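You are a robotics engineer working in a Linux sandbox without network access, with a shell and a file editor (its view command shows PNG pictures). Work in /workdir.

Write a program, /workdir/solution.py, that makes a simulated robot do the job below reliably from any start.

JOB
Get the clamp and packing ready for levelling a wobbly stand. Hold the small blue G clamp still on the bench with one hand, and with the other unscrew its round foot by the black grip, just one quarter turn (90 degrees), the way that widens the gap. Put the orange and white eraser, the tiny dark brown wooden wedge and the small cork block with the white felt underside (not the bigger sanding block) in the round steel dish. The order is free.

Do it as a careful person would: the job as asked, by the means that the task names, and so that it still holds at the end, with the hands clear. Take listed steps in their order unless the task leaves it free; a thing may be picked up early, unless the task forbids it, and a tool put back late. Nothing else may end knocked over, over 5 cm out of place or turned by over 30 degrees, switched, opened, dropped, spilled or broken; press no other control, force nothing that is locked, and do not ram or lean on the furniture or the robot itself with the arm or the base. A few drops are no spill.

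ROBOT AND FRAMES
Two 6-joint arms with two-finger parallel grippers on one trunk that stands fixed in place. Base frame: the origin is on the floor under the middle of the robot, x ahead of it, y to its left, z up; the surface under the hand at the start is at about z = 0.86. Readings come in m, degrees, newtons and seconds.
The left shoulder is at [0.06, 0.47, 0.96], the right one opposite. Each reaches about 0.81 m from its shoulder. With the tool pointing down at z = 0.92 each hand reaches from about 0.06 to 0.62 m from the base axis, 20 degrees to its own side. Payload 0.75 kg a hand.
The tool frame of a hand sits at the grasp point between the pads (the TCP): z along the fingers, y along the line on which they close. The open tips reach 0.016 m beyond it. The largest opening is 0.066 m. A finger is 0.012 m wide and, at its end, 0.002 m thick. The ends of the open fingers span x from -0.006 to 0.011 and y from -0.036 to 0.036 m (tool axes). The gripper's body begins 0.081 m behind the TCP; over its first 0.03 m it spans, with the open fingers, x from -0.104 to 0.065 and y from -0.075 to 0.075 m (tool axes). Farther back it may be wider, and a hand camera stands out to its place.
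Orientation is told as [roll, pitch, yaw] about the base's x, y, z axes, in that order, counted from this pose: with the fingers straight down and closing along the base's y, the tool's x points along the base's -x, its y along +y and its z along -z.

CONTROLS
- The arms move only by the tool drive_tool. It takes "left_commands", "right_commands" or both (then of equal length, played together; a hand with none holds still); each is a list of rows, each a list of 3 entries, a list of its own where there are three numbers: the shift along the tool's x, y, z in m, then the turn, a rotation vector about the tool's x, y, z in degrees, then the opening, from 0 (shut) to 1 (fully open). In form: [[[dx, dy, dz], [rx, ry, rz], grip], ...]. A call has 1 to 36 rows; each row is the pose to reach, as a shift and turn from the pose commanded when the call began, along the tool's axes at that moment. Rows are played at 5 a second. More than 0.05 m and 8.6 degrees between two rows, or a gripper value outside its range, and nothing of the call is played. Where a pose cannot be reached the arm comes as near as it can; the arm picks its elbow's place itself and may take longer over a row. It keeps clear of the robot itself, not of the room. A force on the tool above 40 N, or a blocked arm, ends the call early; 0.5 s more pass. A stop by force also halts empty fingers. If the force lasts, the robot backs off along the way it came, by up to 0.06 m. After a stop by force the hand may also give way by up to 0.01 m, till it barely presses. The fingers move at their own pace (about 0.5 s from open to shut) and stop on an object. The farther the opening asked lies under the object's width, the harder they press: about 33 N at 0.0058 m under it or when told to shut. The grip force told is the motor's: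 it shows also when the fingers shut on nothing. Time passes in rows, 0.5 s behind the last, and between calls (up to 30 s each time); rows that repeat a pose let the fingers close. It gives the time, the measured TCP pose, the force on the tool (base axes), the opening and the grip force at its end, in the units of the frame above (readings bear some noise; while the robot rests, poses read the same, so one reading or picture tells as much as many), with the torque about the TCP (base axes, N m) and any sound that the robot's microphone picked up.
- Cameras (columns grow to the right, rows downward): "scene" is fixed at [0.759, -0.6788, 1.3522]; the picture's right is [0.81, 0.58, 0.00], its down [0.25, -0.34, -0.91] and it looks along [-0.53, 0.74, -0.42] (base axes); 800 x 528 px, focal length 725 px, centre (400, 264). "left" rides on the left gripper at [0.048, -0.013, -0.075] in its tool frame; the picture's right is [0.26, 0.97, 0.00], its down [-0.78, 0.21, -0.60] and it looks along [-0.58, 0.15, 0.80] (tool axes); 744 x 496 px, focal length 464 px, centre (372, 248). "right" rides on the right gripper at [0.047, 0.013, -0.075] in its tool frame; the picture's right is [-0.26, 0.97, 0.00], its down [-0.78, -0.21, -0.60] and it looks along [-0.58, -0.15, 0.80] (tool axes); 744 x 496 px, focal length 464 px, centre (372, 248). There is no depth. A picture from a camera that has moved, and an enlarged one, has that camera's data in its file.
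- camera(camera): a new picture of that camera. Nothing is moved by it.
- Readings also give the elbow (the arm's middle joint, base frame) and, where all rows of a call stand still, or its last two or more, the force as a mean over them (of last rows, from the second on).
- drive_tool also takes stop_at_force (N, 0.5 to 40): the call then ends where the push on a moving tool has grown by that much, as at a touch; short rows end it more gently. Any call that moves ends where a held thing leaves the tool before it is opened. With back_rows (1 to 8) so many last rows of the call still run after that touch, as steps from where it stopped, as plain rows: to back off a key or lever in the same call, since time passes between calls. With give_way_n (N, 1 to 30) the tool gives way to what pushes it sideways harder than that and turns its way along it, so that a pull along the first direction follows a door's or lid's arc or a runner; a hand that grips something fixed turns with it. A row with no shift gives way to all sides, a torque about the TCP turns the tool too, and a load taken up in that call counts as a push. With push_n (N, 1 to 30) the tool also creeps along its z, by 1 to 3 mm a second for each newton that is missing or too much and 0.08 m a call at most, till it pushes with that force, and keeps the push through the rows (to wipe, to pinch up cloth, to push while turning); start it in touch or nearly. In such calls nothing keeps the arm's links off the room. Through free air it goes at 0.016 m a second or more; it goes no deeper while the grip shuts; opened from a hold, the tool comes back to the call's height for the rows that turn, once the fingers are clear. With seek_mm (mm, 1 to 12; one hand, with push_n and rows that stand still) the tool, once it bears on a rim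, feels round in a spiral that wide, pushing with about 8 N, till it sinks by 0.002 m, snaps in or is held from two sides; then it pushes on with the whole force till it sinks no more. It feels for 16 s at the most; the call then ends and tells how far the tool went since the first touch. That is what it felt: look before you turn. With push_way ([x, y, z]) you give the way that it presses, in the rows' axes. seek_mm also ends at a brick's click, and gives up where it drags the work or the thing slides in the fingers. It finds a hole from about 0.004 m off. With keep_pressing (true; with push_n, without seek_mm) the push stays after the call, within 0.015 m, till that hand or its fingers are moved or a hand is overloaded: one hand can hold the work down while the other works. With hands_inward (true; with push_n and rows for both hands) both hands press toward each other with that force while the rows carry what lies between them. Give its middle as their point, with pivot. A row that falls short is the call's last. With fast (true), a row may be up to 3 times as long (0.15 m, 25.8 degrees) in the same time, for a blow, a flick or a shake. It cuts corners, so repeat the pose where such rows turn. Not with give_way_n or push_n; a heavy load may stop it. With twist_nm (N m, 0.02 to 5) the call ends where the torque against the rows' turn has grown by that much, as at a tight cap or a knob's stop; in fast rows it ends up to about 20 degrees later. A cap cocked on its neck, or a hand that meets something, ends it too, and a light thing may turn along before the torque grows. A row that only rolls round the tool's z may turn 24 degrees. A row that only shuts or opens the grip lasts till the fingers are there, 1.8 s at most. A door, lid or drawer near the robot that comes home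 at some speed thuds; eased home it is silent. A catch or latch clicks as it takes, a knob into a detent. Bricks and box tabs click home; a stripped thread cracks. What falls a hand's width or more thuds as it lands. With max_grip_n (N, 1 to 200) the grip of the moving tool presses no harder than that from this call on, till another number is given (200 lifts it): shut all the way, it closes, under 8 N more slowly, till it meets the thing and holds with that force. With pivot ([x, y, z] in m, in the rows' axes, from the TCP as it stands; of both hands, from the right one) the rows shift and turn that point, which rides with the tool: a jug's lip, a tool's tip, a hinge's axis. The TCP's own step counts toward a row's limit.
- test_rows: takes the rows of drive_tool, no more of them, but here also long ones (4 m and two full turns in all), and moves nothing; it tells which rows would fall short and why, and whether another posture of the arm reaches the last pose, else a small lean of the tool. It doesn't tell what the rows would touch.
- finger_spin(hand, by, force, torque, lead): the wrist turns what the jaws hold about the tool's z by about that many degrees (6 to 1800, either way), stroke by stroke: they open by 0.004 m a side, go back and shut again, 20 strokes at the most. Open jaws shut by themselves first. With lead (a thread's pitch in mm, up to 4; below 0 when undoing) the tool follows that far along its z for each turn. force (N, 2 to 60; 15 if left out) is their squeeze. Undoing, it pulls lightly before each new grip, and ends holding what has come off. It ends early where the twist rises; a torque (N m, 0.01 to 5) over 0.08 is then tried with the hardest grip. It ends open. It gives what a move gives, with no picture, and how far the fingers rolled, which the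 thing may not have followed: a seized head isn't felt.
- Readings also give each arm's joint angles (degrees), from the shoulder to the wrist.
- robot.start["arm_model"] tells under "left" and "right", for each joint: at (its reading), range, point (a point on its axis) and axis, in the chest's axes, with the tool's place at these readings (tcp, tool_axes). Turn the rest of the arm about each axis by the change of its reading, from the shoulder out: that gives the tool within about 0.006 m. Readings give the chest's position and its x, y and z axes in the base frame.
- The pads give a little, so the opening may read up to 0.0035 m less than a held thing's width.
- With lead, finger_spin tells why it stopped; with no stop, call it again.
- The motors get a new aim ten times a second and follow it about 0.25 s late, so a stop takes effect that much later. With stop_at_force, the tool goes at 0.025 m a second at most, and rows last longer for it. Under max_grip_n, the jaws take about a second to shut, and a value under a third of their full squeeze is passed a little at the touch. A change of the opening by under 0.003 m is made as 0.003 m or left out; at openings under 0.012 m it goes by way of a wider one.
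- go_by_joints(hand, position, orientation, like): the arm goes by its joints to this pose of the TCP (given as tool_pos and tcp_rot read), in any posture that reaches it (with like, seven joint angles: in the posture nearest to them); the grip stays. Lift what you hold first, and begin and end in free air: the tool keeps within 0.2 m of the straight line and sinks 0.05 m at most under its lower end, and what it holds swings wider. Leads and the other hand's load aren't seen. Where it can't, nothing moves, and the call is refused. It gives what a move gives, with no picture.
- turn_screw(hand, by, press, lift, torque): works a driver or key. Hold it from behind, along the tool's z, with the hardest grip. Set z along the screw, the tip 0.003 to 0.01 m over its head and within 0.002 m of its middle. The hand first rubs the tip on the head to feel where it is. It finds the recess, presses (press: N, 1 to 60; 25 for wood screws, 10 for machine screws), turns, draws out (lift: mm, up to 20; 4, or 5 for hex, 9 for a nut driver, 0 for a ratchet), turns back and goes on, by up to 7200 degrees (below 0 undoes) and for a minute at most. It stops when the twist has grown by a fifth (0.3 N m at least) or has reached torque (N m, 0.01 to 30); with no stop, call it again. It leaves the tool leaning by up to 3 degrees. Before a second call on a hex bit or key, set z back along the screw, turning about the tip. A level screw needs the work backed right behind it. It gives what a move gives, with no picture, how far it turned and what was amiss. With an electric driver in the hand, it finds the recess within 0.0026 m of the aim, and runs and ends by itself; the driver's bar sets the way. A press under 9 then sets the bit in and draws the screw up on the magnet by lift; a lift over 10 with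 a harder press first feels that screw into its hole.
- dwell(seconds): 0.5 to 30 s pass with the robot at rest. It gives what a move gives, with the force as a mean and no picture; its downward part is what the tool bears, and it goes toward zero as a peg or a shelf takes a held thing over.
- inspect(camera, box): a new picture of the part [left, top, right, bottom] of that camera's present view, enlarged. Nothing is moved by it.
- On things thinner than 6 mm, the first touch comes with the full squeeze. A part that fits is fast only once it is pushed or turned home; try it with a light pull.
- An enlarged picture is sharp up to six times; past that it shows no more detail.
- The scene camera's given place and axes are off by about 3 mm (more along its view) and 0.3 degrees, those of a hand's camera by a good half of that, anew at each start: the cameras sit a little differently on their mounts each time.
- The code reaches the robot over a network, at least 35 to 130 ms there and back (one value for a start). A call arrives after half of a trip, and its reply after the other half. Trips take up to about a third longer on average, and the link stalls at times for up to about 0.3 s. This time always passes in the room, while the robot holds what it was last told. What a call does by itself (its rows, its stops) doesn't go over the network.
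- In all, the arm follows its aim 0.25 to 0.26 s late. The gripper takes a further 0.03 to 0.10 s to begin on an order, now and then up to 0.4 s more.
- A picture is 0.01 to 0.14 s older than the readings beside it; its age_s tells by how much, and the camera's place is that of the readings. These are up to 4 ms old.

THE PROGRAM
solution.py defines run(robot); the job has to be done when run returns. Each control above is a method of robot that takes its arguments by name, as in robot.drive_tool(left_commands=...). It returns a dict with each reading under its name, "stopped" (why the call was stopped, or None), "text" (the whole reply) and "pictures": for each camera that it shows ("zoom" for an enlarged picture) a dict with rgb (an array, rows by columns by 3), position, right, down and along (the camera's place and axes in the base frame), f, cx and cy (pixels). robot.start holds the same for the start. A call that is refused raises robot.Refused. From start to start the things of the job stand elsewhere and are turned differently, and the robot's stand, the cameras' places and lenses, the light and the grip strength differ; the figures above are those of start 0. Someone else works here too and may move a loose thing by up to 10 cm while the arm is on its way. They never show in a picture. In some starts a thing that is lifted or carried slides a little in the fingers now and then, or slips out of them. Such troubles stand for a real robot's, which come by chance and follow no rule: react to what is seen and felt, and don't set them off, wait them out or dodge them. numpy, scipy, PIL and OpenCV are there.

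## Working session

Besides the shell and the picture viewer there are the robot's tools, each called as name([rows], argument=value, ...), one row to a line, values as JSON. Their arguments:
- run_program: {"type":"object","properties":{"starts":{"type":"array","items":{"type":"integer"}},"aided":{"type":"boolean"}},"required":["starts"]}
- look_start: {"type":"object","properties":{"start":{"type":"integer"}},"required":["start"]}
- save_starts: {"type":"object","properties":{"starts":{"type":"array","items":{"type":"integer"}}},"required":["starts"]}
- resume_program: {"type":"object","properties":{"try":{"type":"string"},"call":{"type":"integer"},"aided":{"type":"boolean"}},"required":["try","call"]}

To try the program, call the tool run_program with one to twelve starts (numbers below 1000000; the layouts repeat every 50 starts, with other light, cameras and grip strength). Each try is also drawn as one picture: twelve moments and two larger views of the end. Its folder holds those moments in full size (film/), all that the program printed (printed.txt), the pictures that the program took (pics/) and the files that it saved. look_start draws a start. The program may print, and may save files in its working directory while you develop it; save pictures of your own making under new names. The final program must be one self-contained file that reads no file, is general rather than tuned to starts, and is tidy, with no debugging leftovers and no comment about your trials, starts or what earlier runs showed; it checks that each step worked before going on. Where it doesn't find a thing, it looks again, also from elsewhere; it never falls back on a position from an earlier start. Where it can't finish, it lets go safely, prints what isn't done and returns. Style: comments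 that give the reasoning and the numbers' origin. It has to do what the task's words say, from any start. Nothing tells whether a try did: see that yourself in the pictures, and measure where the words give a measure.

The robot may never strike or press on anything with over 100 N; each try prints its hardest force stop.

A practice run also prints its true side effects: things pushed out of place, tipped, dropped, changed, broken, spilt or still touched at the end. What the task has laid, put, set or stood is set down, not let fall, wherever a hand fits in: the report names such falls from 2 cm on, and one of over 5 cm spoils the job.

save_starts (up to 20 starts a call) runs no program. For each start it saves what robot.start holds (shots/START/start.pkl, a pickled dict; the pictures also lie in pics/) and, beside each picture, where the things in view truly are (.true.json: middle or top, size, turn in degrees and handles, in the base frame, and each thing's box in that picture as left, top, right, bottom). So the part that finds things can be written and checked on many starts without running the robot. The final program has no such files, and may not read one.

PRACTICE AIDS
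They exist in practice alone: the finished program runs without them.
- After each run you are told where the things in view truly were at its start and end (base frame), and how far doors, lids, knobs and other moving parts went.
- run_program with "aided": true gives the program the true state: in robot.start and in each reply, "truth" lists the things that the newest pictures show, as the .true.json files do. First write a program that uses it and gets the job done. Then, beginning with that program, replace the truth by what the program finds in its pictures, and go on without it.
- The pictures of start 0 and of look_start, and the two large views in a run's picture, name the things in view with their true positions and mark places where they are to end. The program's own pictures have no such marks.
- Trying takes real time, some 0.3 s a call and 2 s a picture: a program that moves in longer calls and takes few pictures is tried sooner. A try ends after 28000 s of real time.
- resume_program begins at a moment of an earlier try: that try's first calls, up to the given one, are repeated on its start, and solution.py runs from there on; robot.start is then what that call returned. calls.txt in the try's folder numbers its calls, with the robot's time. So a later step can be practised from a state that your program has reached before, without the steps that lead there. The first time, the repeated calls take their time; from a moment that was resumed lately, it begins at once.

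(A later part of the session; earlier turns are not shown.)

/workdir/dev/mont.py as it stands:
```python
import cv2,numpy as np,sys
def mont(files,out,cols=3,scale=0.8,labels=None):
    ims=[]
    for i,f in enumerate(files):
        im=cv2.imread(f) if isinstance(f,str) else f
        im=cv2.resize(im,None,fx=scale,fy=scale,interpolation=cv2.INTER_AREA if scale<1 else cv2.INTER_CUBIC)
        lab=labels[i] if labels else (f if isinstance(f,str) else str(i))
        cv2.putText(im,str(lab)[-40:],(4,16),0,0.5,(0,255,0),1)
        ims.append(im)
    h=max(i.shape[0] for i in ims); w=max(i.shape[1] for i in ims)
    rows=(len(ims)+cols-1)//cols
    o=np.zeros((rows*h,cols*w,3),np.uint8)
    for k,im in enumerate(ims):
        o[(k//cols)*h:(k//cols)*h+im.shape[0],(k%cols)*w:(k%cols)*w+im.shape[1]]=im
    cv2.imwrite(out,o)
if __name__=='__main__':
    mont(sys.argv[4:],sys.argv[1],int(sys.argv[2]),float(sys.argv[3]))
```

View /workdir/v/m1.jpg

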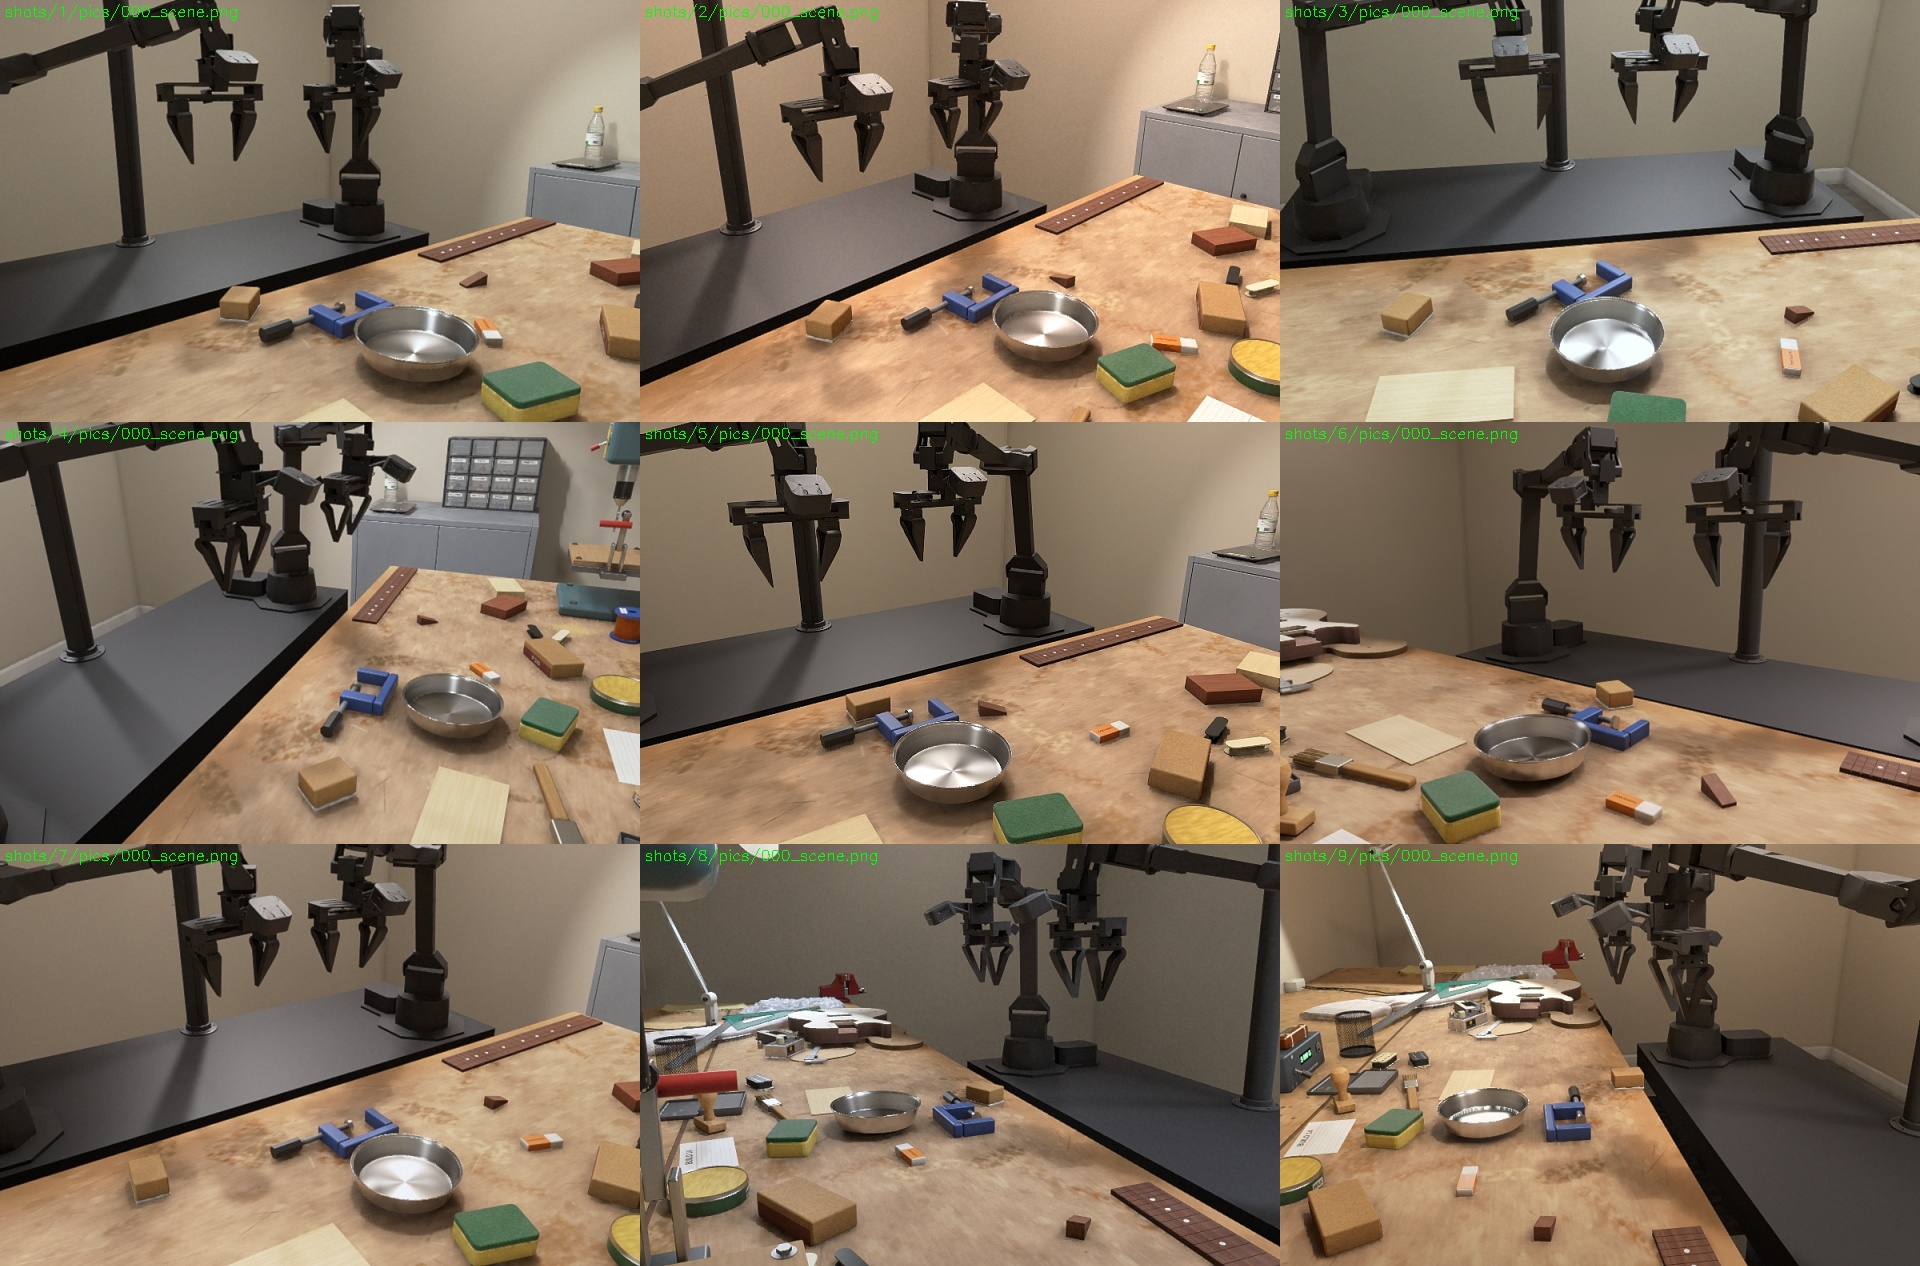

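View /workdir/v/m2.jpg

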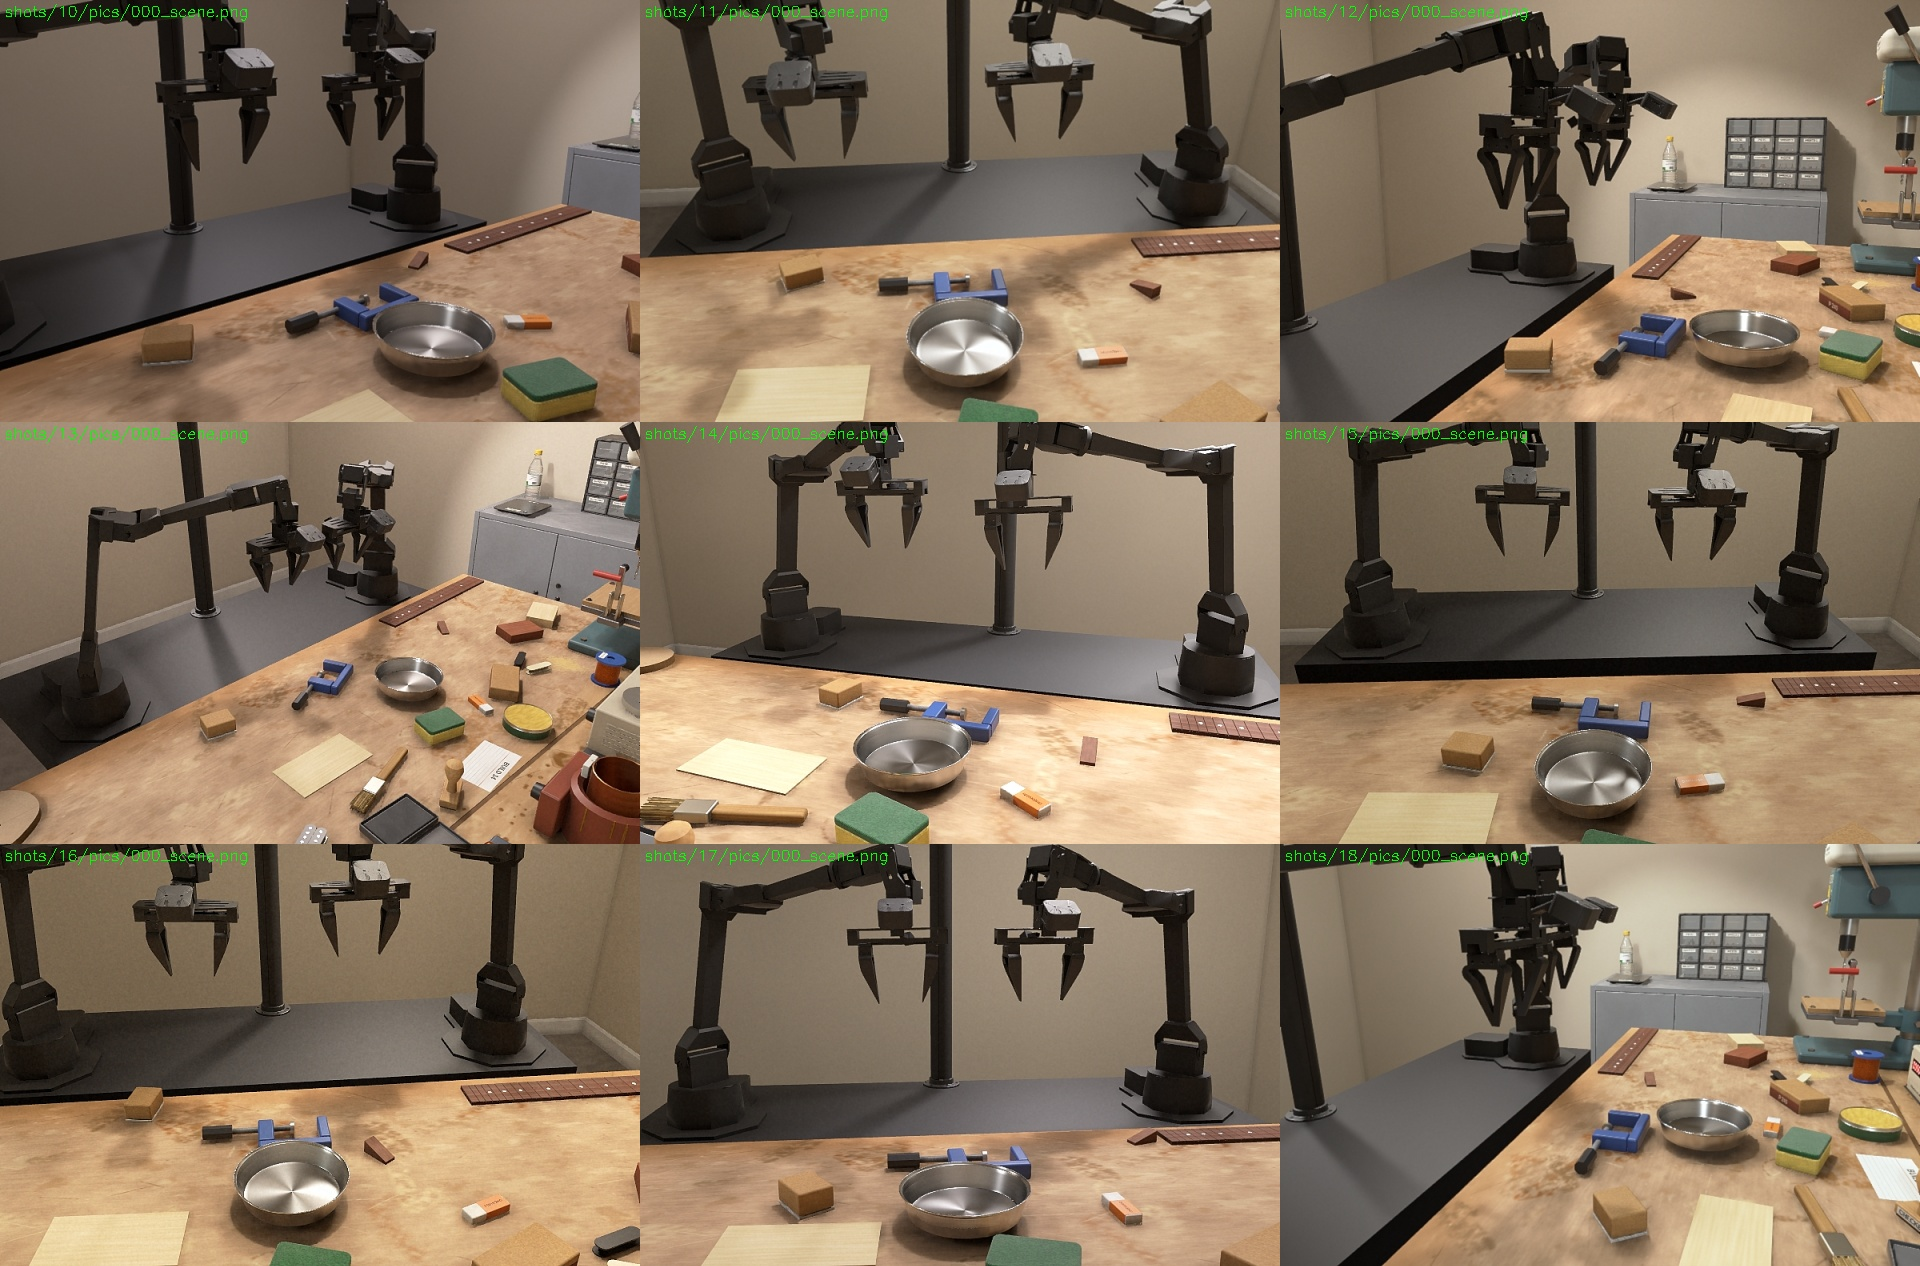

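```bash
cd /workdir; python3 dev/mont.py v/m3.jpg 3 0.85 shots/{1,3,5}/pics/000_right.png shots/{1,3,5}/pics/000_left.png shots/{13,20,21}/pics/000_right.png
python3 - <<'E'
import json,pickle,numpy as np
for s in range(35):
    d=pickle.load(open(f'shots/{s}/start.pkl','rb'))
    p=d['pictures']
    T={}
    for c in ('scene','left','right'):
        for t in json.load(open(f'shots/{s}/pics/000_{c}.true.json'))['things']: T[t['name']]=t
    print(s,p['scene']['position'],p['scene']['f'],p['left']['f'],p['right']['f'],d['left_tool_pos'],d['right_tool_pos'],d['chest position'],[T[n]['size'] for n in ['small G clamp','steel parts dish','eraser','mahogany wedge','felt-faced cork rubbing block']] if s<3 else [T[n]['size'][0] for n in ['small G clamp','steel parts dish','eraser','mahogany wedge','felt-faced cork rubbing block']],T['eraser']['foot_top_z'])
E
```

```text
0 [ 0.759  -0.6788  1.3522] 725.3 464.1 464.1 [0.3086, 0.175, 1.1398] [0.2663, -0.1145, 1.098] [-0.0001, 0.0002, 0.96] [[0.108, 0.072, 0.024], [0.15, 0.146, 0.042], [0.062, 0.022, 0.012], [0.044, 0.02, 0.02], [0.06, 0.045, 0.032]] [0.86, 0.872]
1 [ 0.9727 -0.4253  1.1918] 657.4 464.1 464.1 [0.3088, 0.1746, 1.0986] [0.2844, -0.0566, 1.0966] [-0.0002, 0.0001, 0.96] [[0.108, 0.072, 0.024], [0.15, 0.146, 0.042], [0.062, 0.022, 0.012], [0.044, 0.02, 0.02], [0.06, 0.045, 0.032]] [0.86, 0.872]
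2 [ 0.9685 -0.4945  1.3442] 725.3 464.1 464.1 [0.2977, 0.1931, 1.0989] [0.2856, -0.0513, 1.097] [-0.0, -0.0001, 0.9599] [[0.108, 0.072, 0.024], [0.15, 0.146, 0.042], [0.062, 0.022, 0.012], [0.044, 0.02, 0.02], [0.06, 0.045, 0.032]] [0.86, 0.872]
3 [ 1.152  -0.1203  1.3759] 725.3 464.1 464.1 [0.2601, 0.1295, 1.0985] [0.2657, -0.1177, 1.0991] [-0.0001, 0.0, 0.9599] [0.108, 0.15, 0.062, 0.044, 0.06] [0.86, 0.872]
4 [ 0.6059 -0.699   1.2985] 628.6 464.1 464.1 [0.313, 0.1667, 1.0986] [0.26, -0.1285, 1.0993] [-0.0002, 0.0, 0.96] [0.108, 0.15, 0.062, 0.044, 0.06] [0.86, 0.872]
5 [ 1.0226 -0.358   1.262 ] 639.4 464.1 464.1 [0.2761, 0.0909, 1.0984] [0.3132, -0.1656, 1.098] [-0.0, 0.0001, 0.96] [0.108, 0.15, 0.062, 0.044, 0.06] [0.86, 0.872]
6 [1.0378 0.4394 1.1824] 680.4 464.1 464.1 [0.313, 0.1663, 1.0978] [0.2685, -0.1093, 1.0982] [-0.0001, -0.0002, 0.9599] [0.108, 0.15, 0.062, 0.044, 0.06] [0.86, 0.872]
7 [ 1.0234 -0.4553  1.3608] 721.8 464.1 464.1 [0.273, 0.0986, 1.0984] [0.2682, -0.1102, 1.098] [0.0, 0.0001, 0.9601] [0.108, 0.15, 0.062, 0.044, 0.06] [0.86, 0.872]
8 [0.7585 0.8279 1.18  ] 725.3 464.1 464.1 [0.2742, 0.0963, 1.0981] [0.3116, -0.1692, 1.0985] [-0.0, 0.0002, 0.9598] [0.108, 0.15, 0.062, 0.044, 0.06] [0.86, 0.872]
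9 [0.4735 0.8029 1.2499] 684.8 464.1 464.1 [0.2704, 0.104, 1.098] [0.3081, -0.1746, 1.099] [0.0002, 0.0, 0.9601] [0.108, 0.15, 0.062, 0.044, 0.06] [0.86, 0.872]
10 [ 0.9758 -0.5336  1.2412] 725.3 464.1 464.1 [0.2679, 0.1115, 1.0982] [0.3086, -0.1741, 1.0993] [0.0001, -0.0001, 0.9599] [0.108, 0.15, 0.062, 0.044, 0.06] [0.86, 0.872]
11 [ 1.0546 -0.1167  1.3693] 684.9 464.1 464.1 [0.2817, 0.0713, 1.0973] [0.3412, -0.2424, 1.0985] [0.0001, -0.0001, 0.9602] [0.108, 0.15, 0.062, 0.044, 0.06] [0.86, 0.872]
12 [ 0.6365 -0.6893  1.1831] 711.2 464.1 464.1 [0.3034, 0.1825, 1.0983] [0.2856, -0.0519, 1.0965] [-0.0001, 0.0, 0.9599] [0.108, 0.15, 0.062, 0.044, 0.06] [0.86, 0.872]
13 [ 1.1322 -0.8728  1.5574] 725.3 464.1 464.1 [0.2794, 0.0795, 1.0969] [0.266, -0.1157, 1.0987] [0.0002, -0.0001, 0.9601] [0.108, 0.15, 0.062, 0.044, 0.06] [0.86, 0.872]
14 [1.1164 0.2666 1.2266] 660.2 464.1 464.1 [0.2625, 0.1238, 1.0979] [0.2701, -0.1062, 1.1226] [0.0001, -0.0, 0.96] [0.108, 0.15, 0.062, 0.044, 0.06] [0.86, 0.872]
15 [ 1.1443 -0.0244  1.3333] 656.5 464.1 464.1 [0.313, 0.1666, 1.0982] [0.2654, -0.1161, 1.0985] [-0.0, -0.0001, 0.96] [0.108, 0.15, 0.062, 0.044, 0.06] [0.86, 0.872]
16 [ 1.13   -0.0269  1.3642] 708.1 464.1 464.1 [0.2585, 0.1325, 1.1218] [0.2599, -0.1291, 1.0983] [0.0001, -0.0, 0.9601] [0.108, 0.15, 0.062, 0.044, 0.06] [0.86, 0.872]
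17 [ 1.1733 -0.1169  1.1742] 725.3 464.1 464.1 [0.2667, 0.1141, 1.0988] [0.2691, -0.1087, 1.0981] [-0.0001, -0.0001, 0.9601] [0.108, 0.15, 0.062, 0.044, 0.06] [0.86, 0.872]
18 [ 0.5929 -0.728   1.2158] 636.8 464.1 464.1 [0.2761, 0.09, 1.0973] [0.3137, -0.1641, 1.0983] [0.0002, 0.0001, 0.9599] [0.108, 0.15, 0.062, 0.044, 0.06] [0.86, 0.872]
19 [ 0.9441 -0.939   1.3907] 725.3 464.1 464.1 [0.3, 0.1891, 1.0991] [0.2711, -0.1036, 1.0976] [-0.0002, 0.0, 0.9602] [0.108, 0.15, 0.062, 0.044, 0.06] [0.86, 0.872]
20 [ 0.9143 -0.4628  1.1857] 688.6 464.1 464.1 [0.2904, 0.2043, 1.1343] [0.2857, -0.0491, 1.097] [0.0001, 0.0, 0.9599] [0.108, 0.15, 0.062, 0.044, 0.06] [0.86, 0.872]
21 [0.8285 1.2219 1.2716] 725.3 464.1 464.1 [0.2573, 0.1347, 1.1255] [0.2791, -0.0799, 1.0976] [-0.0001, 0.0, 0.96] [0.108, 0.15, 0.062, 0.044, 0.06] [0.86, 0.872]
22 [0.6504 0.8055 1.352 ] 645.3 464.1 464.1 [0.2585, 0.1325, 1.1195] [0.2766, -0.086, 1.0974] [0.0, 0.0, 0.96] [0.108, 0.15, 0.062, 0.044, 0.06] [0.86, 0.872]
23 [1.1428 0.1646 1.3649] 674.4 464.1 464.1 [0.2614, 0.1261, 1.0986] [0.278, -0.0833, 1.0971] [-0.0001, 0.0, 0.96] [0.108, 0.15, 0.062, 0.044, 0.06] [0.86, 0.872]
24 [ 1.1004 -0.0741  1.3492] 675.3 464.1 464.1 [0.2953, 0.1962, 1.1497] [0.2738, -0.0959, 1.0975] [0.0001, -0.0, 0.96] [0.108, 0.15, 0.062, 0.044, 0.06] [0.86, 0.872]
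25 [0.5111 0.8819 1.2624] 625.3 464.1 464.1 [0.2683, 0.1111, 1.098] [0.2788, -0.0805, 1.0974] [0.0001, 0.0001, 0.96] [0.108, 0.15, 0.062, 0.044, 0.06] [0.86, 0.872]
26 [0.8064 1.0519 1.5231] 725.3 464.1 464.1 [0.2807, 0.0745, 1.0975] [0.3099, -0.1726, 1.1425] [0.0, 0.0001, 0.9598] [0.108, 0.15, 0.062, 0.044, 0.06] [0.86, 0.872]
27 [ 1.1532 -0.1397  1.1917] 707.6 464.1 464.1 [0.2828, 0.0659, 1.0978] [0.2611, -0.1273, 1.099] [0.0002, 0.0002, 0.9601] [0.108, 0.15, 0.062, 0.044, 0.06] [0.86, 0.872]
28 [ 0.585  -0.6824  1.3565] 716.3 464.1 464.1 [0.2621, 0.1252, 1.0988] [0.2685, -0.1098, 1.1181] [-0.0001, 0.0001, 0.9602] [0.108, 0.15, 0.062, 0.044, 0.06] [0.86, 0.872]
29 [ 1.0774 -0.7508  1.2676] 725.3 464.1 464.1 [0.3149, 0.1628, 1.0981] [0.2849, -0.0549, 1.0972] [0.0001, -0.0, 0.9599] [0.108, 0.15, 0.062, 0.044, 0.06] [0.86, 0.872]
30 [1.0749 0.0306 1.2878] 673.6 464.1 464.1 [0.258, 0.1332, 1.1293] [0.2684, -0.111, 1.1183] [0.0, -0.0001, 0.9599] [0.108, 0.15, 0.062, 0.044, 0.06] [0.86, 0.872]
31 [ 0.4277 -0.699   1.276 ] 725.3 464.1 464.1 [0.2747, 0.0952, 1.0979] [0.259, -0.1313, 1.0976] [0.0001, -0.0002, 0.96] [0.108, 0.15, 0.062, 0.044, 0.06] [0.86, 0.872]
32 [ 0.7177 -0.7713  1.3647] 725.3 464.1 464.1 [0.2811, 0.0736, 1.0975] [0.2613, -0.1257, 1.0985] [0.0001, -0.0001, 0.9601] [0.108, 0.15, 0.062, 0.044, 0.06] [0.86, 0.872]
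33 [ 0.956  -0.4108  1.2286] 701.5 464.1 464.1 [0.2782, 0.082, 1.098] [0.2559, -0.1362, 1.131] [0.0, -0.0001, 0.96] [0.108, 0.15, 0.062, 0.044, 0.06] [0.86, 0.872]
34 [ 0.9705 -0.4299  1.2008] 653.0 464.1 464.1 [0.2853, 0.0563, 1.097] [0.2637, -0.1214, 1.0985] [-0.0001, 0.0, 0.9599] [0.108, 0.15, 0.062, 0.044, 0.06] [0.86, 0.872]
```

View /workdir/v/m3.jpg

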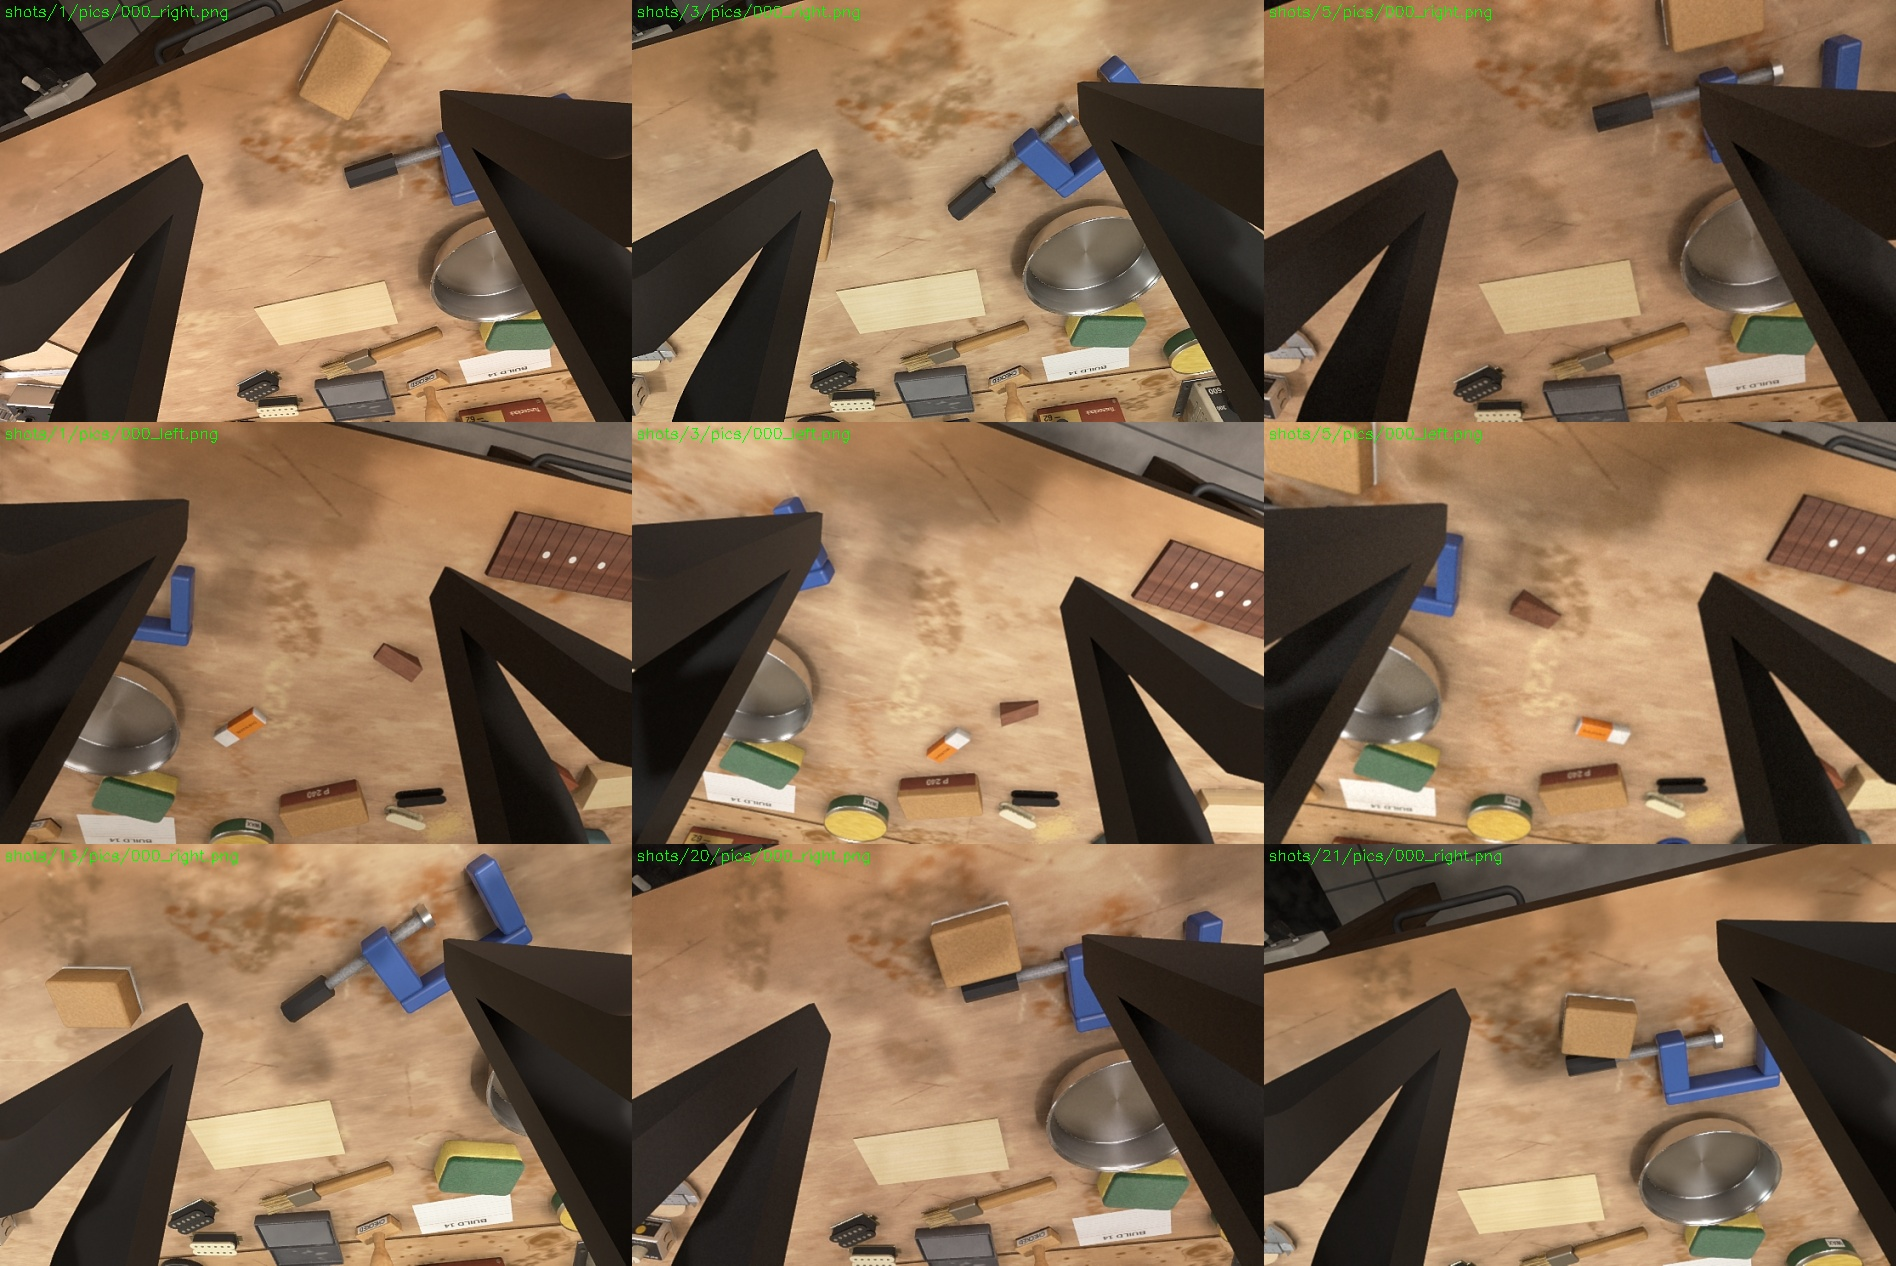

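```bash
cd /workdir; cat > dev/base0.py <<'E'
import numpy as np, pickle, time, cv2
from scipy.spatial.transform import Rotation as Rot
R0=np.diag([-1.,1,-1])
def rpy2R(r): return Rot.from_euler('xyz',r,degrees=True).as_matrix()@R0
def R2rpy(R): return Rot.from_matrix(R@R0).as_euler('xyz',degrees=True)
LOG=[]
def slim(r):
    return {k:v for k,v in r.items()}
class Arm:
    def __init__(s,robot,h):
        s.robot=robot;s.h=h;s.r=robot.start
        s.p=np.array(s.r[h+'_tool_pos']);s.R=rpy2R(s.r[h+'_tcp_rot']);s.g=1.0
    def move(s,p,R=None,g=None,step=0.03,ang=7,hold=0,**kw):
        p=np.array(p,float);R=s.R if R is None else R; g=s.g if g is None else g
        d=s.R.T@(p-s.p);w=Rot.from_matrix(s.R.T@R).as_rotvec(degrees=True)
        n=int(max(1,np.ceil(np.linalg.norm(d)/step),np.ceil(np.linalg.norm(w)/ang)))
        rows=[[list(map(float,d*k/n)),list(map(float,w*k/n)),float(g)] for k in list(range(1,n+1))+[n]*hold]
        r=s.robot.drive_tool(**{s.h+'_commands':rows},**kw)
        s.p,s.R,s.g=p,R,g; s.r=r
        mp=np.array(r[s.h+'_tool_pos']);mR=rpy2R(r[s.h+'_tcp_rot'])
        print(s.h,'t',r['time'],'cmd',p.round(4),R2rpy(R).round(1),'err mm',((mp-p)*1000).round(1),'deg',Rot.from_matrix(mR@R.T).as_rotvec(degrees=True).round(1),'F',r[s.h+'_wrist_force'],'gap',r[s.h+'_finger_gap'],r['stopped'],list(r.get('pictures',{})))
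        LOG.append(('move',s.h,p,R,g,r))
        return r
def cam(robot,c):
    r=robot.camera(camera=c);LOG.append(('cam',c,r));return r
def zoom(robot,c,box):
    r=robot.inspect(camera=c,box=[int(b) for b in box]);LOG.append(('zoom',c,box,r));return r
def save(): pickle.dump(LOG,open('log.pkl','wb'))
E
cat dev/base0.py > solution.py; cat >> solution.py <<'E'
def run(robot):
    import os; print(os.getcwd()); print(robot.start['truth']); print([a for a in dir(robot) if not a.startswith('_')])
    L=Arm(robot,'left');R=Arm(robot,'right')
    LOG.append(('start',robot.start))
    for b in ([410,310,560,410],[625,310,705,365],[615,245,695,300],[255,410,355,480],[510,335,690,455],[240,10,470,215]):
        r=zoom(robot,'scene',b)
    print(r['text'], {k:(v.shape if k=='rgb' else v) for k,v in r['pictures']['zoom'].items()})
    r=L.move([0.35,0.3,1.1]); print(r['text'])
    for p,o in (([0.39,-0.104,1.05],[0,0,45]),([0.39,-0.104,1.0],[0,0,90]),([0.39,-0.104,0.95],[0,0,90]),([0.39,-0.104,0.92],[0,0,90]),([0.39,-0.104,0.92],[-25,0,0]),([0.39,-0.0,0.95],[0,0,90]),([0.39,-0.0,0.95],[0,0,45]),([0.338,-0.262,0.97],[0,0,39]),([0.338,-0.262,0.93],[0,0,39]),([0.50,-0.08,0.99],[0,-30,42]),([0.55,-0.026,0.96],[0,-40,42]),([0.3,-0.25,1.1],[0,0,42])):
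        r=R.move(p,rpy2R(o)); 
        if 'right' not in r.get('pictures',{}): cam(robot,'right')
        if o==[0,0,90] and p[2]==0.92: zoom(robot,'right',[220,60,520,260]); cam(robot,'scene')
    for p,o in (([0.481,0.371,1.0],[0,0,-32]),([0.481,0.371,0.93],[0,0,-32]),([0.559,0.183,1.0],[0,-15,0]),([0.559,0.183,0.93],[0,-15,18]),([0.53,0.0,0.98],[0,-35,-45]),([0.415,0.05,0.97],[0,0,-45]),([0.415,0.05,0.93],[0,0,0])):
        r=L.move(p,rpy2R(o))
        if 'left' not in r.get('pictures',{}): cam(robot,'left')
    print(r.get('truth'))
    save()
E
```

```text
(no output)
```

run_program(starts=[0], aided=true)

```text
start 0: the program ran to its end; ended at 43 s after 47 calls; force stops 0; side effects: none; picture: runs/003_start0/film.png
truly, at the start (base frame, m): small G clamp middle [0.415, 0.012, 0.872], turned -90.0 degrees; small G clamp screw middle [0.39, -0.084, 0.872], turned to 0.0 degrees (shut -4320.0, open 2880.0); eraser middle [0.559, 0.183, 0.866], turned -162.0 degrees; steel parts dish middle [0.55, -0.026, 0.881], turned -171.0 degrees; mahogany wedge middle [0.481, 0.371, 0.87], turned 148.0 degrees; felt-faced cork rubbing block middle [0.338, -0.262, 0.876], turned -141.0 degrees; small G clamp pad middle [0.39, 0.011, 0.872], slid to 0.0 (shut -0.036, open 0.024); maple headstock veneer middle [0.595, -0.22, 0.861], turned -93.0 degrees; middle bench drawer middle [0.453, -0.2, 0.731], slid to 0.0 (shut 0.0, open 0.34)
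truly, at the end (base frame, m): small G clamp middle [0.415, 0.012, 0.872], turned -90.0 degrees; small G clamp screw middle [0.39, -0.084, 0.872], turned to 0.0 degrees (shut -4320.0, open 2880.0); eraser middle [0.559, 0.183, 0.866], turned -162.0 degrees; steel parts dish middle [0.55, -0.026, 0.881], turned -171.0 degrees; mahogany wedge middle [0.481, 0.371, 0.87], turned 148.0 degrees; felt-faced cork rubbing block middle [0.338, -0.262, 0.876], turned -141.0 degrees; small G clamp pad middle [0.39, 0.011, 0.872], slid to 0.0 (shut -0.036, open 0.024); sponge middle [0.69, 0.01, 0.876]; maple headstock veneer middle [0.595, -0.22, 0.861], turned -93.0 degrees; sanding block middle [0.7, 0.25, 0.875], turned -63.0 degrees; glue brush middle [0.7, -0.18, 0.867], turned -77.0 degrees; build card middle [0.81, -0.01, 0.86], turned -87.0 degrees; open wax tin middle [0.805, 0.15, 0.872], turned -104.0 degrees; black pickup bobbin middle [0.67, 0.38, 0.867], turned -74.0 degrees; rubber stamp middle [0.81, -0.13, 0.898], turned -66.0 degrees
truly, parts that move: small G clamp screw turns from -4320 (shut) to 2880 (open) degrees: 0 at the start, 0 to 0 on the way, 0 at the end; small G clamp pad slides from -36 (shut) to 24 (open) mm: 0 at the start, 0 to 0 on the way, 0 at the end; middle bench drawer slides from 0 (shut) to 340 (open) mm: 0 at the start, 0 to 0 on the way, 0 at the end; left bench drawer slides from 0 (shut) to 340 (open) mm: 0 at the start, 0 to 0 on the way, 0 at the end; glue pot dial turns from 0 (shut) to 180 (open) degrees: 0 at the start, 0 to 0 on the way, 0 at the end; winder speed dial turns from 0 (shut) to 180 (open) degrees: 0 at the start, 0 to 0 on the way, 0 at the end; counter reset key slides from 0 (shut) to 2 (open) mm: -0 at the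 start, -0 to -0 on the way, -0 at the end
.] err mm [1.5 0.  2.4] deg [-0.4 -0.5  0.1] F [-11.6, 12.9, -3.9] gap 0.066 None []
left t 43.0 cmd [0.415 0.05  0.93 ] [0. 0. 0.] err mm [ 1.7 -1.1  5.2] deg [-0.2 -0.2 -0.2] F [5.0, -5.8, 6.8] gap 0.066 None []
[{'name': 'small G clamp', 'centre': [0.415, 0.012, 0.872], 'size': [0.108, 0.072, 0.024], 'yaw': -90.0, 'tilt': 0, 'foot_top_z': [0.86, 0.884]}, {'name': 'small G clamp screw', 'centre': [0.39, -0.084, 0.872], 'handles': [[0.39, -0.104, 0.872]], 'moves': 'turns', 'axis': [0.0, -1.0, 0.0], 'pivot': [0.39, 0.014, 0.872], 'now': 0.0, 'shut_open': [-4320.0, 2880.0]}, {'name': 'eraser', 'centre': [0.559, 0.183, 0.866], 'size': [0.062, 0.022, 0.012], 'yaw': -162.0, 'tilt': 0, 'foot_top_z': [0.86, 0.872]}, {'name': 'steel parts dish', 'centre': [0.55, -0.026, 0.881], 'size': [0.15, 0.146, 0.042], 'yaw': -171.0, 'tilt': 0, 'foot_top_z': [0.86, 0.902]}, {'name': 'mahogany wedge', 'centre': [0.481, 0.371, 0.87], 'size': [0.044, 0.02, 0.02], 'yaw': 148.0, 'tilt': 0, 'foot_top_z': [0.86, 0.88]}, {'name': 'felt-faced cork rubbing block', 'centre': [0.338, -0.262, 0.876], 'size': [0.06, 0.045, 0.032], 'yaw': -141.0, 'tilt': 0, 'foot_top_z': [0.86, 0.892]}, {'name': 'small G clamp pad', 'centre': [0.39, 0.011, 0.872], 'moves': 'slides', 'axis': [0.0, -1.0, 0.0], 'now': 0.0, 'shut_open': [-0.036, 0.024]}, {'name': 'sponge', 'centre': [0.69, 0.01, 0.876], 'corners': [[0.729, 0.039, 0.871], [0.677, 0.056, 0.881], [0.651, -0.019, 0.881], [0.703, -0.037, 0.881]], 'top_z': 0.892}, {'name': 'maple headstock veneer', 'centre': [0.595, -0.22, 0.861], 'size': [0.17, 0.09, 0.003], 'yaw': -93.0, 'tilt': 0, 'foot_top_z': [0.86, 0.863]}, {'name': 'sanding block', 'centre': [0.7, 0.25, 0.875], 'size': [0.11, 0.062, 0.03], 'yaw': -63.0, 'tilt': 0,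 'foot_top_z': [0.86, 0.89]}, {'name': 'glue brush', 'centre': [0.7, -0.18, 0.867], 'size': [0.189, 0.028, 0.014], 'yaw': -77.0, 'tilt': 1, 'foot_top_z': [0.859, 0.875]}, {'name': 'build card', 'centre': [0.81, -0.01, 0.86], 'size': [0.127, 0.076, 0.0], 'yaw': -87.0, 'tilt': 0, 'foot_top_z': [0.86, 0.86]}, {'name': 'open wax tin', 'centre': [0.805, 0.15, 0.872], 'size': [0.095, 0.095, 0.025], 'yaw': -104.0, 'tilt': 0, 'foot_top_z': [0.86, 0.885]}, {'name': 'black pickup bobbin', 'centre': [0.67, 0.38, 0.867], 'size': [0.068, 0.018, 0.014], 'yaw': -74.0, 'tilt': 0, 'foot_top_z': [0.86, 0.874]}, {'name': 'rubber stamp', 'centre': [0.81, -0.13, 0.898], 'size': [0.062, 0.03, 0.077], 'yaw': -66.0, 'tilt': 0, 'foot_top_z': [0.86, 0.937]}]
```

```bash
cd /workdir; ls runs/003_start0 runs/003_start0/pics | head -80; cut -c1-400 runs/003_start0/printed.txt; cat runs/003_start0/calls.txt | cut -c1-200 | head -12
```

```text
runs/003_start0:
calls.txt
film
film.png
log.pkl
pics
printed.txt
solution.py

runs/003_start0/pics:
000_left.json
000_left.png
000_right.json
000_right.png
000_scene.json
000_scene.png
001_zoom.json
001_zoom.png
002_zoom.json
002_zoom.png
003_zoom.json
003_zoom.png
004_zoom.json
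004_zoom.png
005_zoom.json
005_zoom.png
006_zoom.json
006_zoom.png
009_right.json
009_right.png
012_right.json
012_right.png
014_right.json
014_right.png
016_right.json
016_right.png
017_zoom.json
017_zoom.png
018_scene.json
018_scene.png
020_right.json
020_right.png
023_right.json
023_right.png
025_right.json
025_right.png
027_right.json
027_right.png
030_right.json
030_right.png
032_right.json
032_right.png
034_right.json
034_right.png
037_right.json
037_right.png
040_left.json
040_left.png
042_left.json
042_left.png
044_left.json
044_left.png
046_left.json
046_left.png
049_left.json
049_left.png
051_left.json
051_left.png
054_left.json
054_left.png
/workdir/runs/003_start0
[{'name': 'small G clamp', 'centre': [0.415, 0.012, 0.872], 'size': [0.108, 0.072, 0.024], 'yaw': -90.0, 'tilt': 0, 'foot_top_z': [0.86, 0.884]}, {'name': 'small G clamp screw', 'centre': [0.39, -0.084, 0.872], 'handles': [[0.39, -0.104, 0.872]], 'moves': 'turns', 'axis': [0.0, -1.0, 0.0], 'pivot': [0.39, 0.014, 0.872], 'now': 0.0, 'shut_open': [-4320.0, 2880.0]}, {'name': 'eraser', 'centre': [0.5
['Refused', 'start']
2.58 times; it has an f, cx and cy of its own {'position': array([ 0.759 , -0.6788,  1.3522]), 'right': array([0.8114, 0.5845, 0.    ]), 'down': array([ 0.2469, -0.3428, -0.9064]), 'along': array([-0.5298,  0.7354, -0.4225]), 'f': 1868.2, 'cx': 515.9, 'cy': 654.2, 'age_s': 0.042, 'rgb': (528, 800, 3)}
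left t 2.3 cmd [0.35 0.3  1.1 ] [ 0.6  0.4 -0. ] err mm [ 2.6 -2.1 -4.8] deg [ 0.2  1.  -0.1] F [13.6, -8.5, 7.6] gap 0.066 None []
time: 2.3
left_tool_pos: [0.3526, 0.2979, 1.0952]
left_tcp_rot: [0.8, 1.4, -0.1]
left_wrist_force: [13.6, -8.5, 7.6]
left_wrist_torque: [0.16, 0.2, 0.05]
left_finger_gap: 0.066
left_grasp_force: 0.1
left_joint angles: [30.4, -2.4, 0.0, 86.1, 0.1, 97.9, 30.3]
left_elbow: [0.1001, 0.446, 1.2618]
right_tool_pos: [0.2664, -0.1145, 1.098]
right_tcp_rot: [-0.5, 0.2, 0.1]
right_wrist_force: [0.2, -0.4, -1.0]
right_wrist_torque: [0.1, -0.12, 0.0]
right_finger_gap: 0.066
right_grasp_force: 0.0
right_joint angles: [59.9, 11.5, 0.0, 67.7, -0.1, 101.3, 59.8]
right_elbow: [0.1188, -0.368, 1.2421]
left joints allow a turn about the tool's z of: [200.0, -140.0]
chest position: [-0.0001, 0.0002, 0.96]
chest axes: [[1.0, 0.0, 0.0], [0.0, 1.0, 0.0], [0.0, 0.0, 1.0]]
right t 4.4 cmd [ 0.39  -0.104  1.05 ] [ 0.  0. 45.] err mm [-1.9  0.2  1.8] deg [ 0.3 -0.  -0.2] F [-15.6, -18.3, -12.1] gap 0.066 None []
right t 6.5 cmd [ 0.39  -0.104  1.   ] [ 0.  0. 90.] err mm [ 0.3  1.2 -8.1] deg [-0.6  0.9 -0.3] F [14.8, 17.0, 6.2] gap 0.066 None []
right t 7.6 cmd [ 0.39  -0.104  0.95 ] [ 0.  0. 90.] err mm [-0.3  0.5 -0.5] deg [ 0.   0.4 -0.2] F [7.5, 10.9, 4.6] gap 0.066 None []
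right t 8.6 cmd [ 0.39  -0.104  0.92 ] [ 0.  0. 90.] err mm [0.2 1.  8.3] deg [ 0.7 -0.3 -0.2] F [3.2, 2.0, 5.4] gap 0.066 None []
right t 12.4 cmd [ 0.39  -0.104  0.92 ] [-25.   0.   0.] err mm [-0.1  0.9  1.8] deg [0.4 0.2 0.4] F [-16.4, -22.6, -3.7] gap 0.066 None []
right t 16.0 cmd [ 0.39 -0.    0.95] [ 0.  0. 90.] err mm [-1.   1.   2.6] deg [-0.  -0.3 -0.3] F [-9.8, -12.5, -2.9] gap 0.066 None []
right t 18.1 cmd [ 0.39 -0.    0.95] [ 0.  0. 45.] err mm [-0.9  0.8 -4. ] deg [-0.4  0.2  0.6] F [5.6, 7.2, 1.9] gap 0.066 None []
right t 20.9 cmd [ 0.338 -0.262  0.97 ] [ 0.  0. 39.] err mm [ 1.1  3.  -4.7] deg [-0.3  1.  -0. ] F [11.0, 9.8, 2.7] gap 0.066 None []
right t 22.0 cmd [ 0.338 -0.262  0.93 ] [ 0.  0. 39.] err mm [1.1 1.4 6.4] deg [ 0.8 -0.3  0. ] F [2.3, 2.0, 6.3] gap 0.066 None []
right t 24.6 cmd [ 0.5  -0.08  0.99] [  0. -30.  42.] err mm [-2.6 -4.4  0.4] deg [-0.1  0.7 -0.3] F [-13.7, -12.7, -2.8] gap 0.066 None []
right t 25.9 cmd [ 0.55  -0.026  0.96 ] [  0. -40.  42.] err mm [-2.2 -2.9  0.5] deg [-0.4  0.6 -0.3] F [-15.7, -15.0, -1.7] gap 0.066 None []
right t 29.3 cmd [ 0.3  -0.25  1.1 ] [ 0.  0. 42.] err mm [ 4.   3.5 -3.4] deg [ 0.3  0.3 -0. ] F [9.8, 9.6, 5.6] gap 0.066 None []
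left t 31.2 cmd [0.481 0.371 1.   ] [  0.   0. -32.] err mm [-3.8 -0.2  0.8] deg [-0.3  0.7  0.3] F [-15.0, 2.8, -4.1] gap 0.066 None []
left t 32.5 cmd [0.481 0.371 0.93 ] [  0.   0. -32.] err mm [ 1.3 -1.1  5.9] deg [-0.6 -0.2  0.1] F [3.0, -1.8, 5.6] gap 0.066 None []
left t 34.9 cmd [0.559 0.183 1.   ] [  0. -15.   0.] err mm [-1.6  1.4  0.9] deg [-0.3  0.3 -0.3] F [-21.9, 13.9, -8.6] gap 0.066 None []
left t 36.2 cmd [0.559 0.183 0.93 ] [  0. -15.  18.] err mm [ 0.8 -0.6  6.7] deg [-0.5 -0.1 -0. ] F [3.6, -2.0, 5.2] gap 0.066 None []
left t 39.0 cmd [0.53 0.   0.98] [  0. -35. -45.] err mm [0.1 3.3 0.3] deg [0.3 0.3 0.4] F [-18.7, 20.0, -4.6] gap 0.066 None []
left t 40.9 cmd [0.415 0.05  0.97 ] [  0.   0. -45.] err mm [1.5 0.  2.4] deg [-0.4 -0.5  0.1] F [-11.6, 12.9, -3.9] gap 0.066 None []
left t 43.0 cmd [0.415 0.05  0.93 ] [0. 0. 0.] err mm [ 1.7 -1.1  5.2] deg [-0.2 -0.2 -0.2] F [5.0, -5.8, 6.8] gap 0.066 None []
[{'name': 'small G clamp', 'centre': [0.415, 0.012, 0.872], 'size': [0.108, 0.072, 0.024], 'yaw': -90.0, 'tilt': 0, 'foot_top_z': [0.86, 0.884]}, {'name': 'small G clamp screw', 'centre': [0.39, -0.084, 0.872], 'handles': [[0.39, -0.104, 0.872]], 'moves': 'turns', 'axis': [0.0, -1.0, 0.0], 'pivot': [0.39, 0.014, 0.872], 'now': 0.0, 'shut_open': [-4320.0, 2880.0]}, {'name': 'eraser', 'centre': [0.5
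1 0.1 s inspect
2 0.2 s inspect
3 0.3 s inspect
4 0.5 s inspect
5 0.6 s inspect
6 0.7 s inspect
7 2.3 s drive_tool
8 4.4 s drive_tool
9 4.5 s camera
10 6.5 s drive_tool
11 6.6 s camera
12 7.6 s drive_tool
```

```bash
cd /workdir; P=runs/003_start0/pics; python3 dev/mont.py v/a.jpg 3 0.8 $P/00[1-6]_zoom.png $P/017_zoom.png $P/018_scene.png;  python3 dev/mont.py v/b.jpg 3 0.85 $P/0{09,12,14,16,20,23,25,27,30,32,34,37}_right.png; python3 dev/mont.py v/c.jpg 3 0.85 $P/0{40,42,44,46,49,51,54}_left.png
```

```text
(no output)
```

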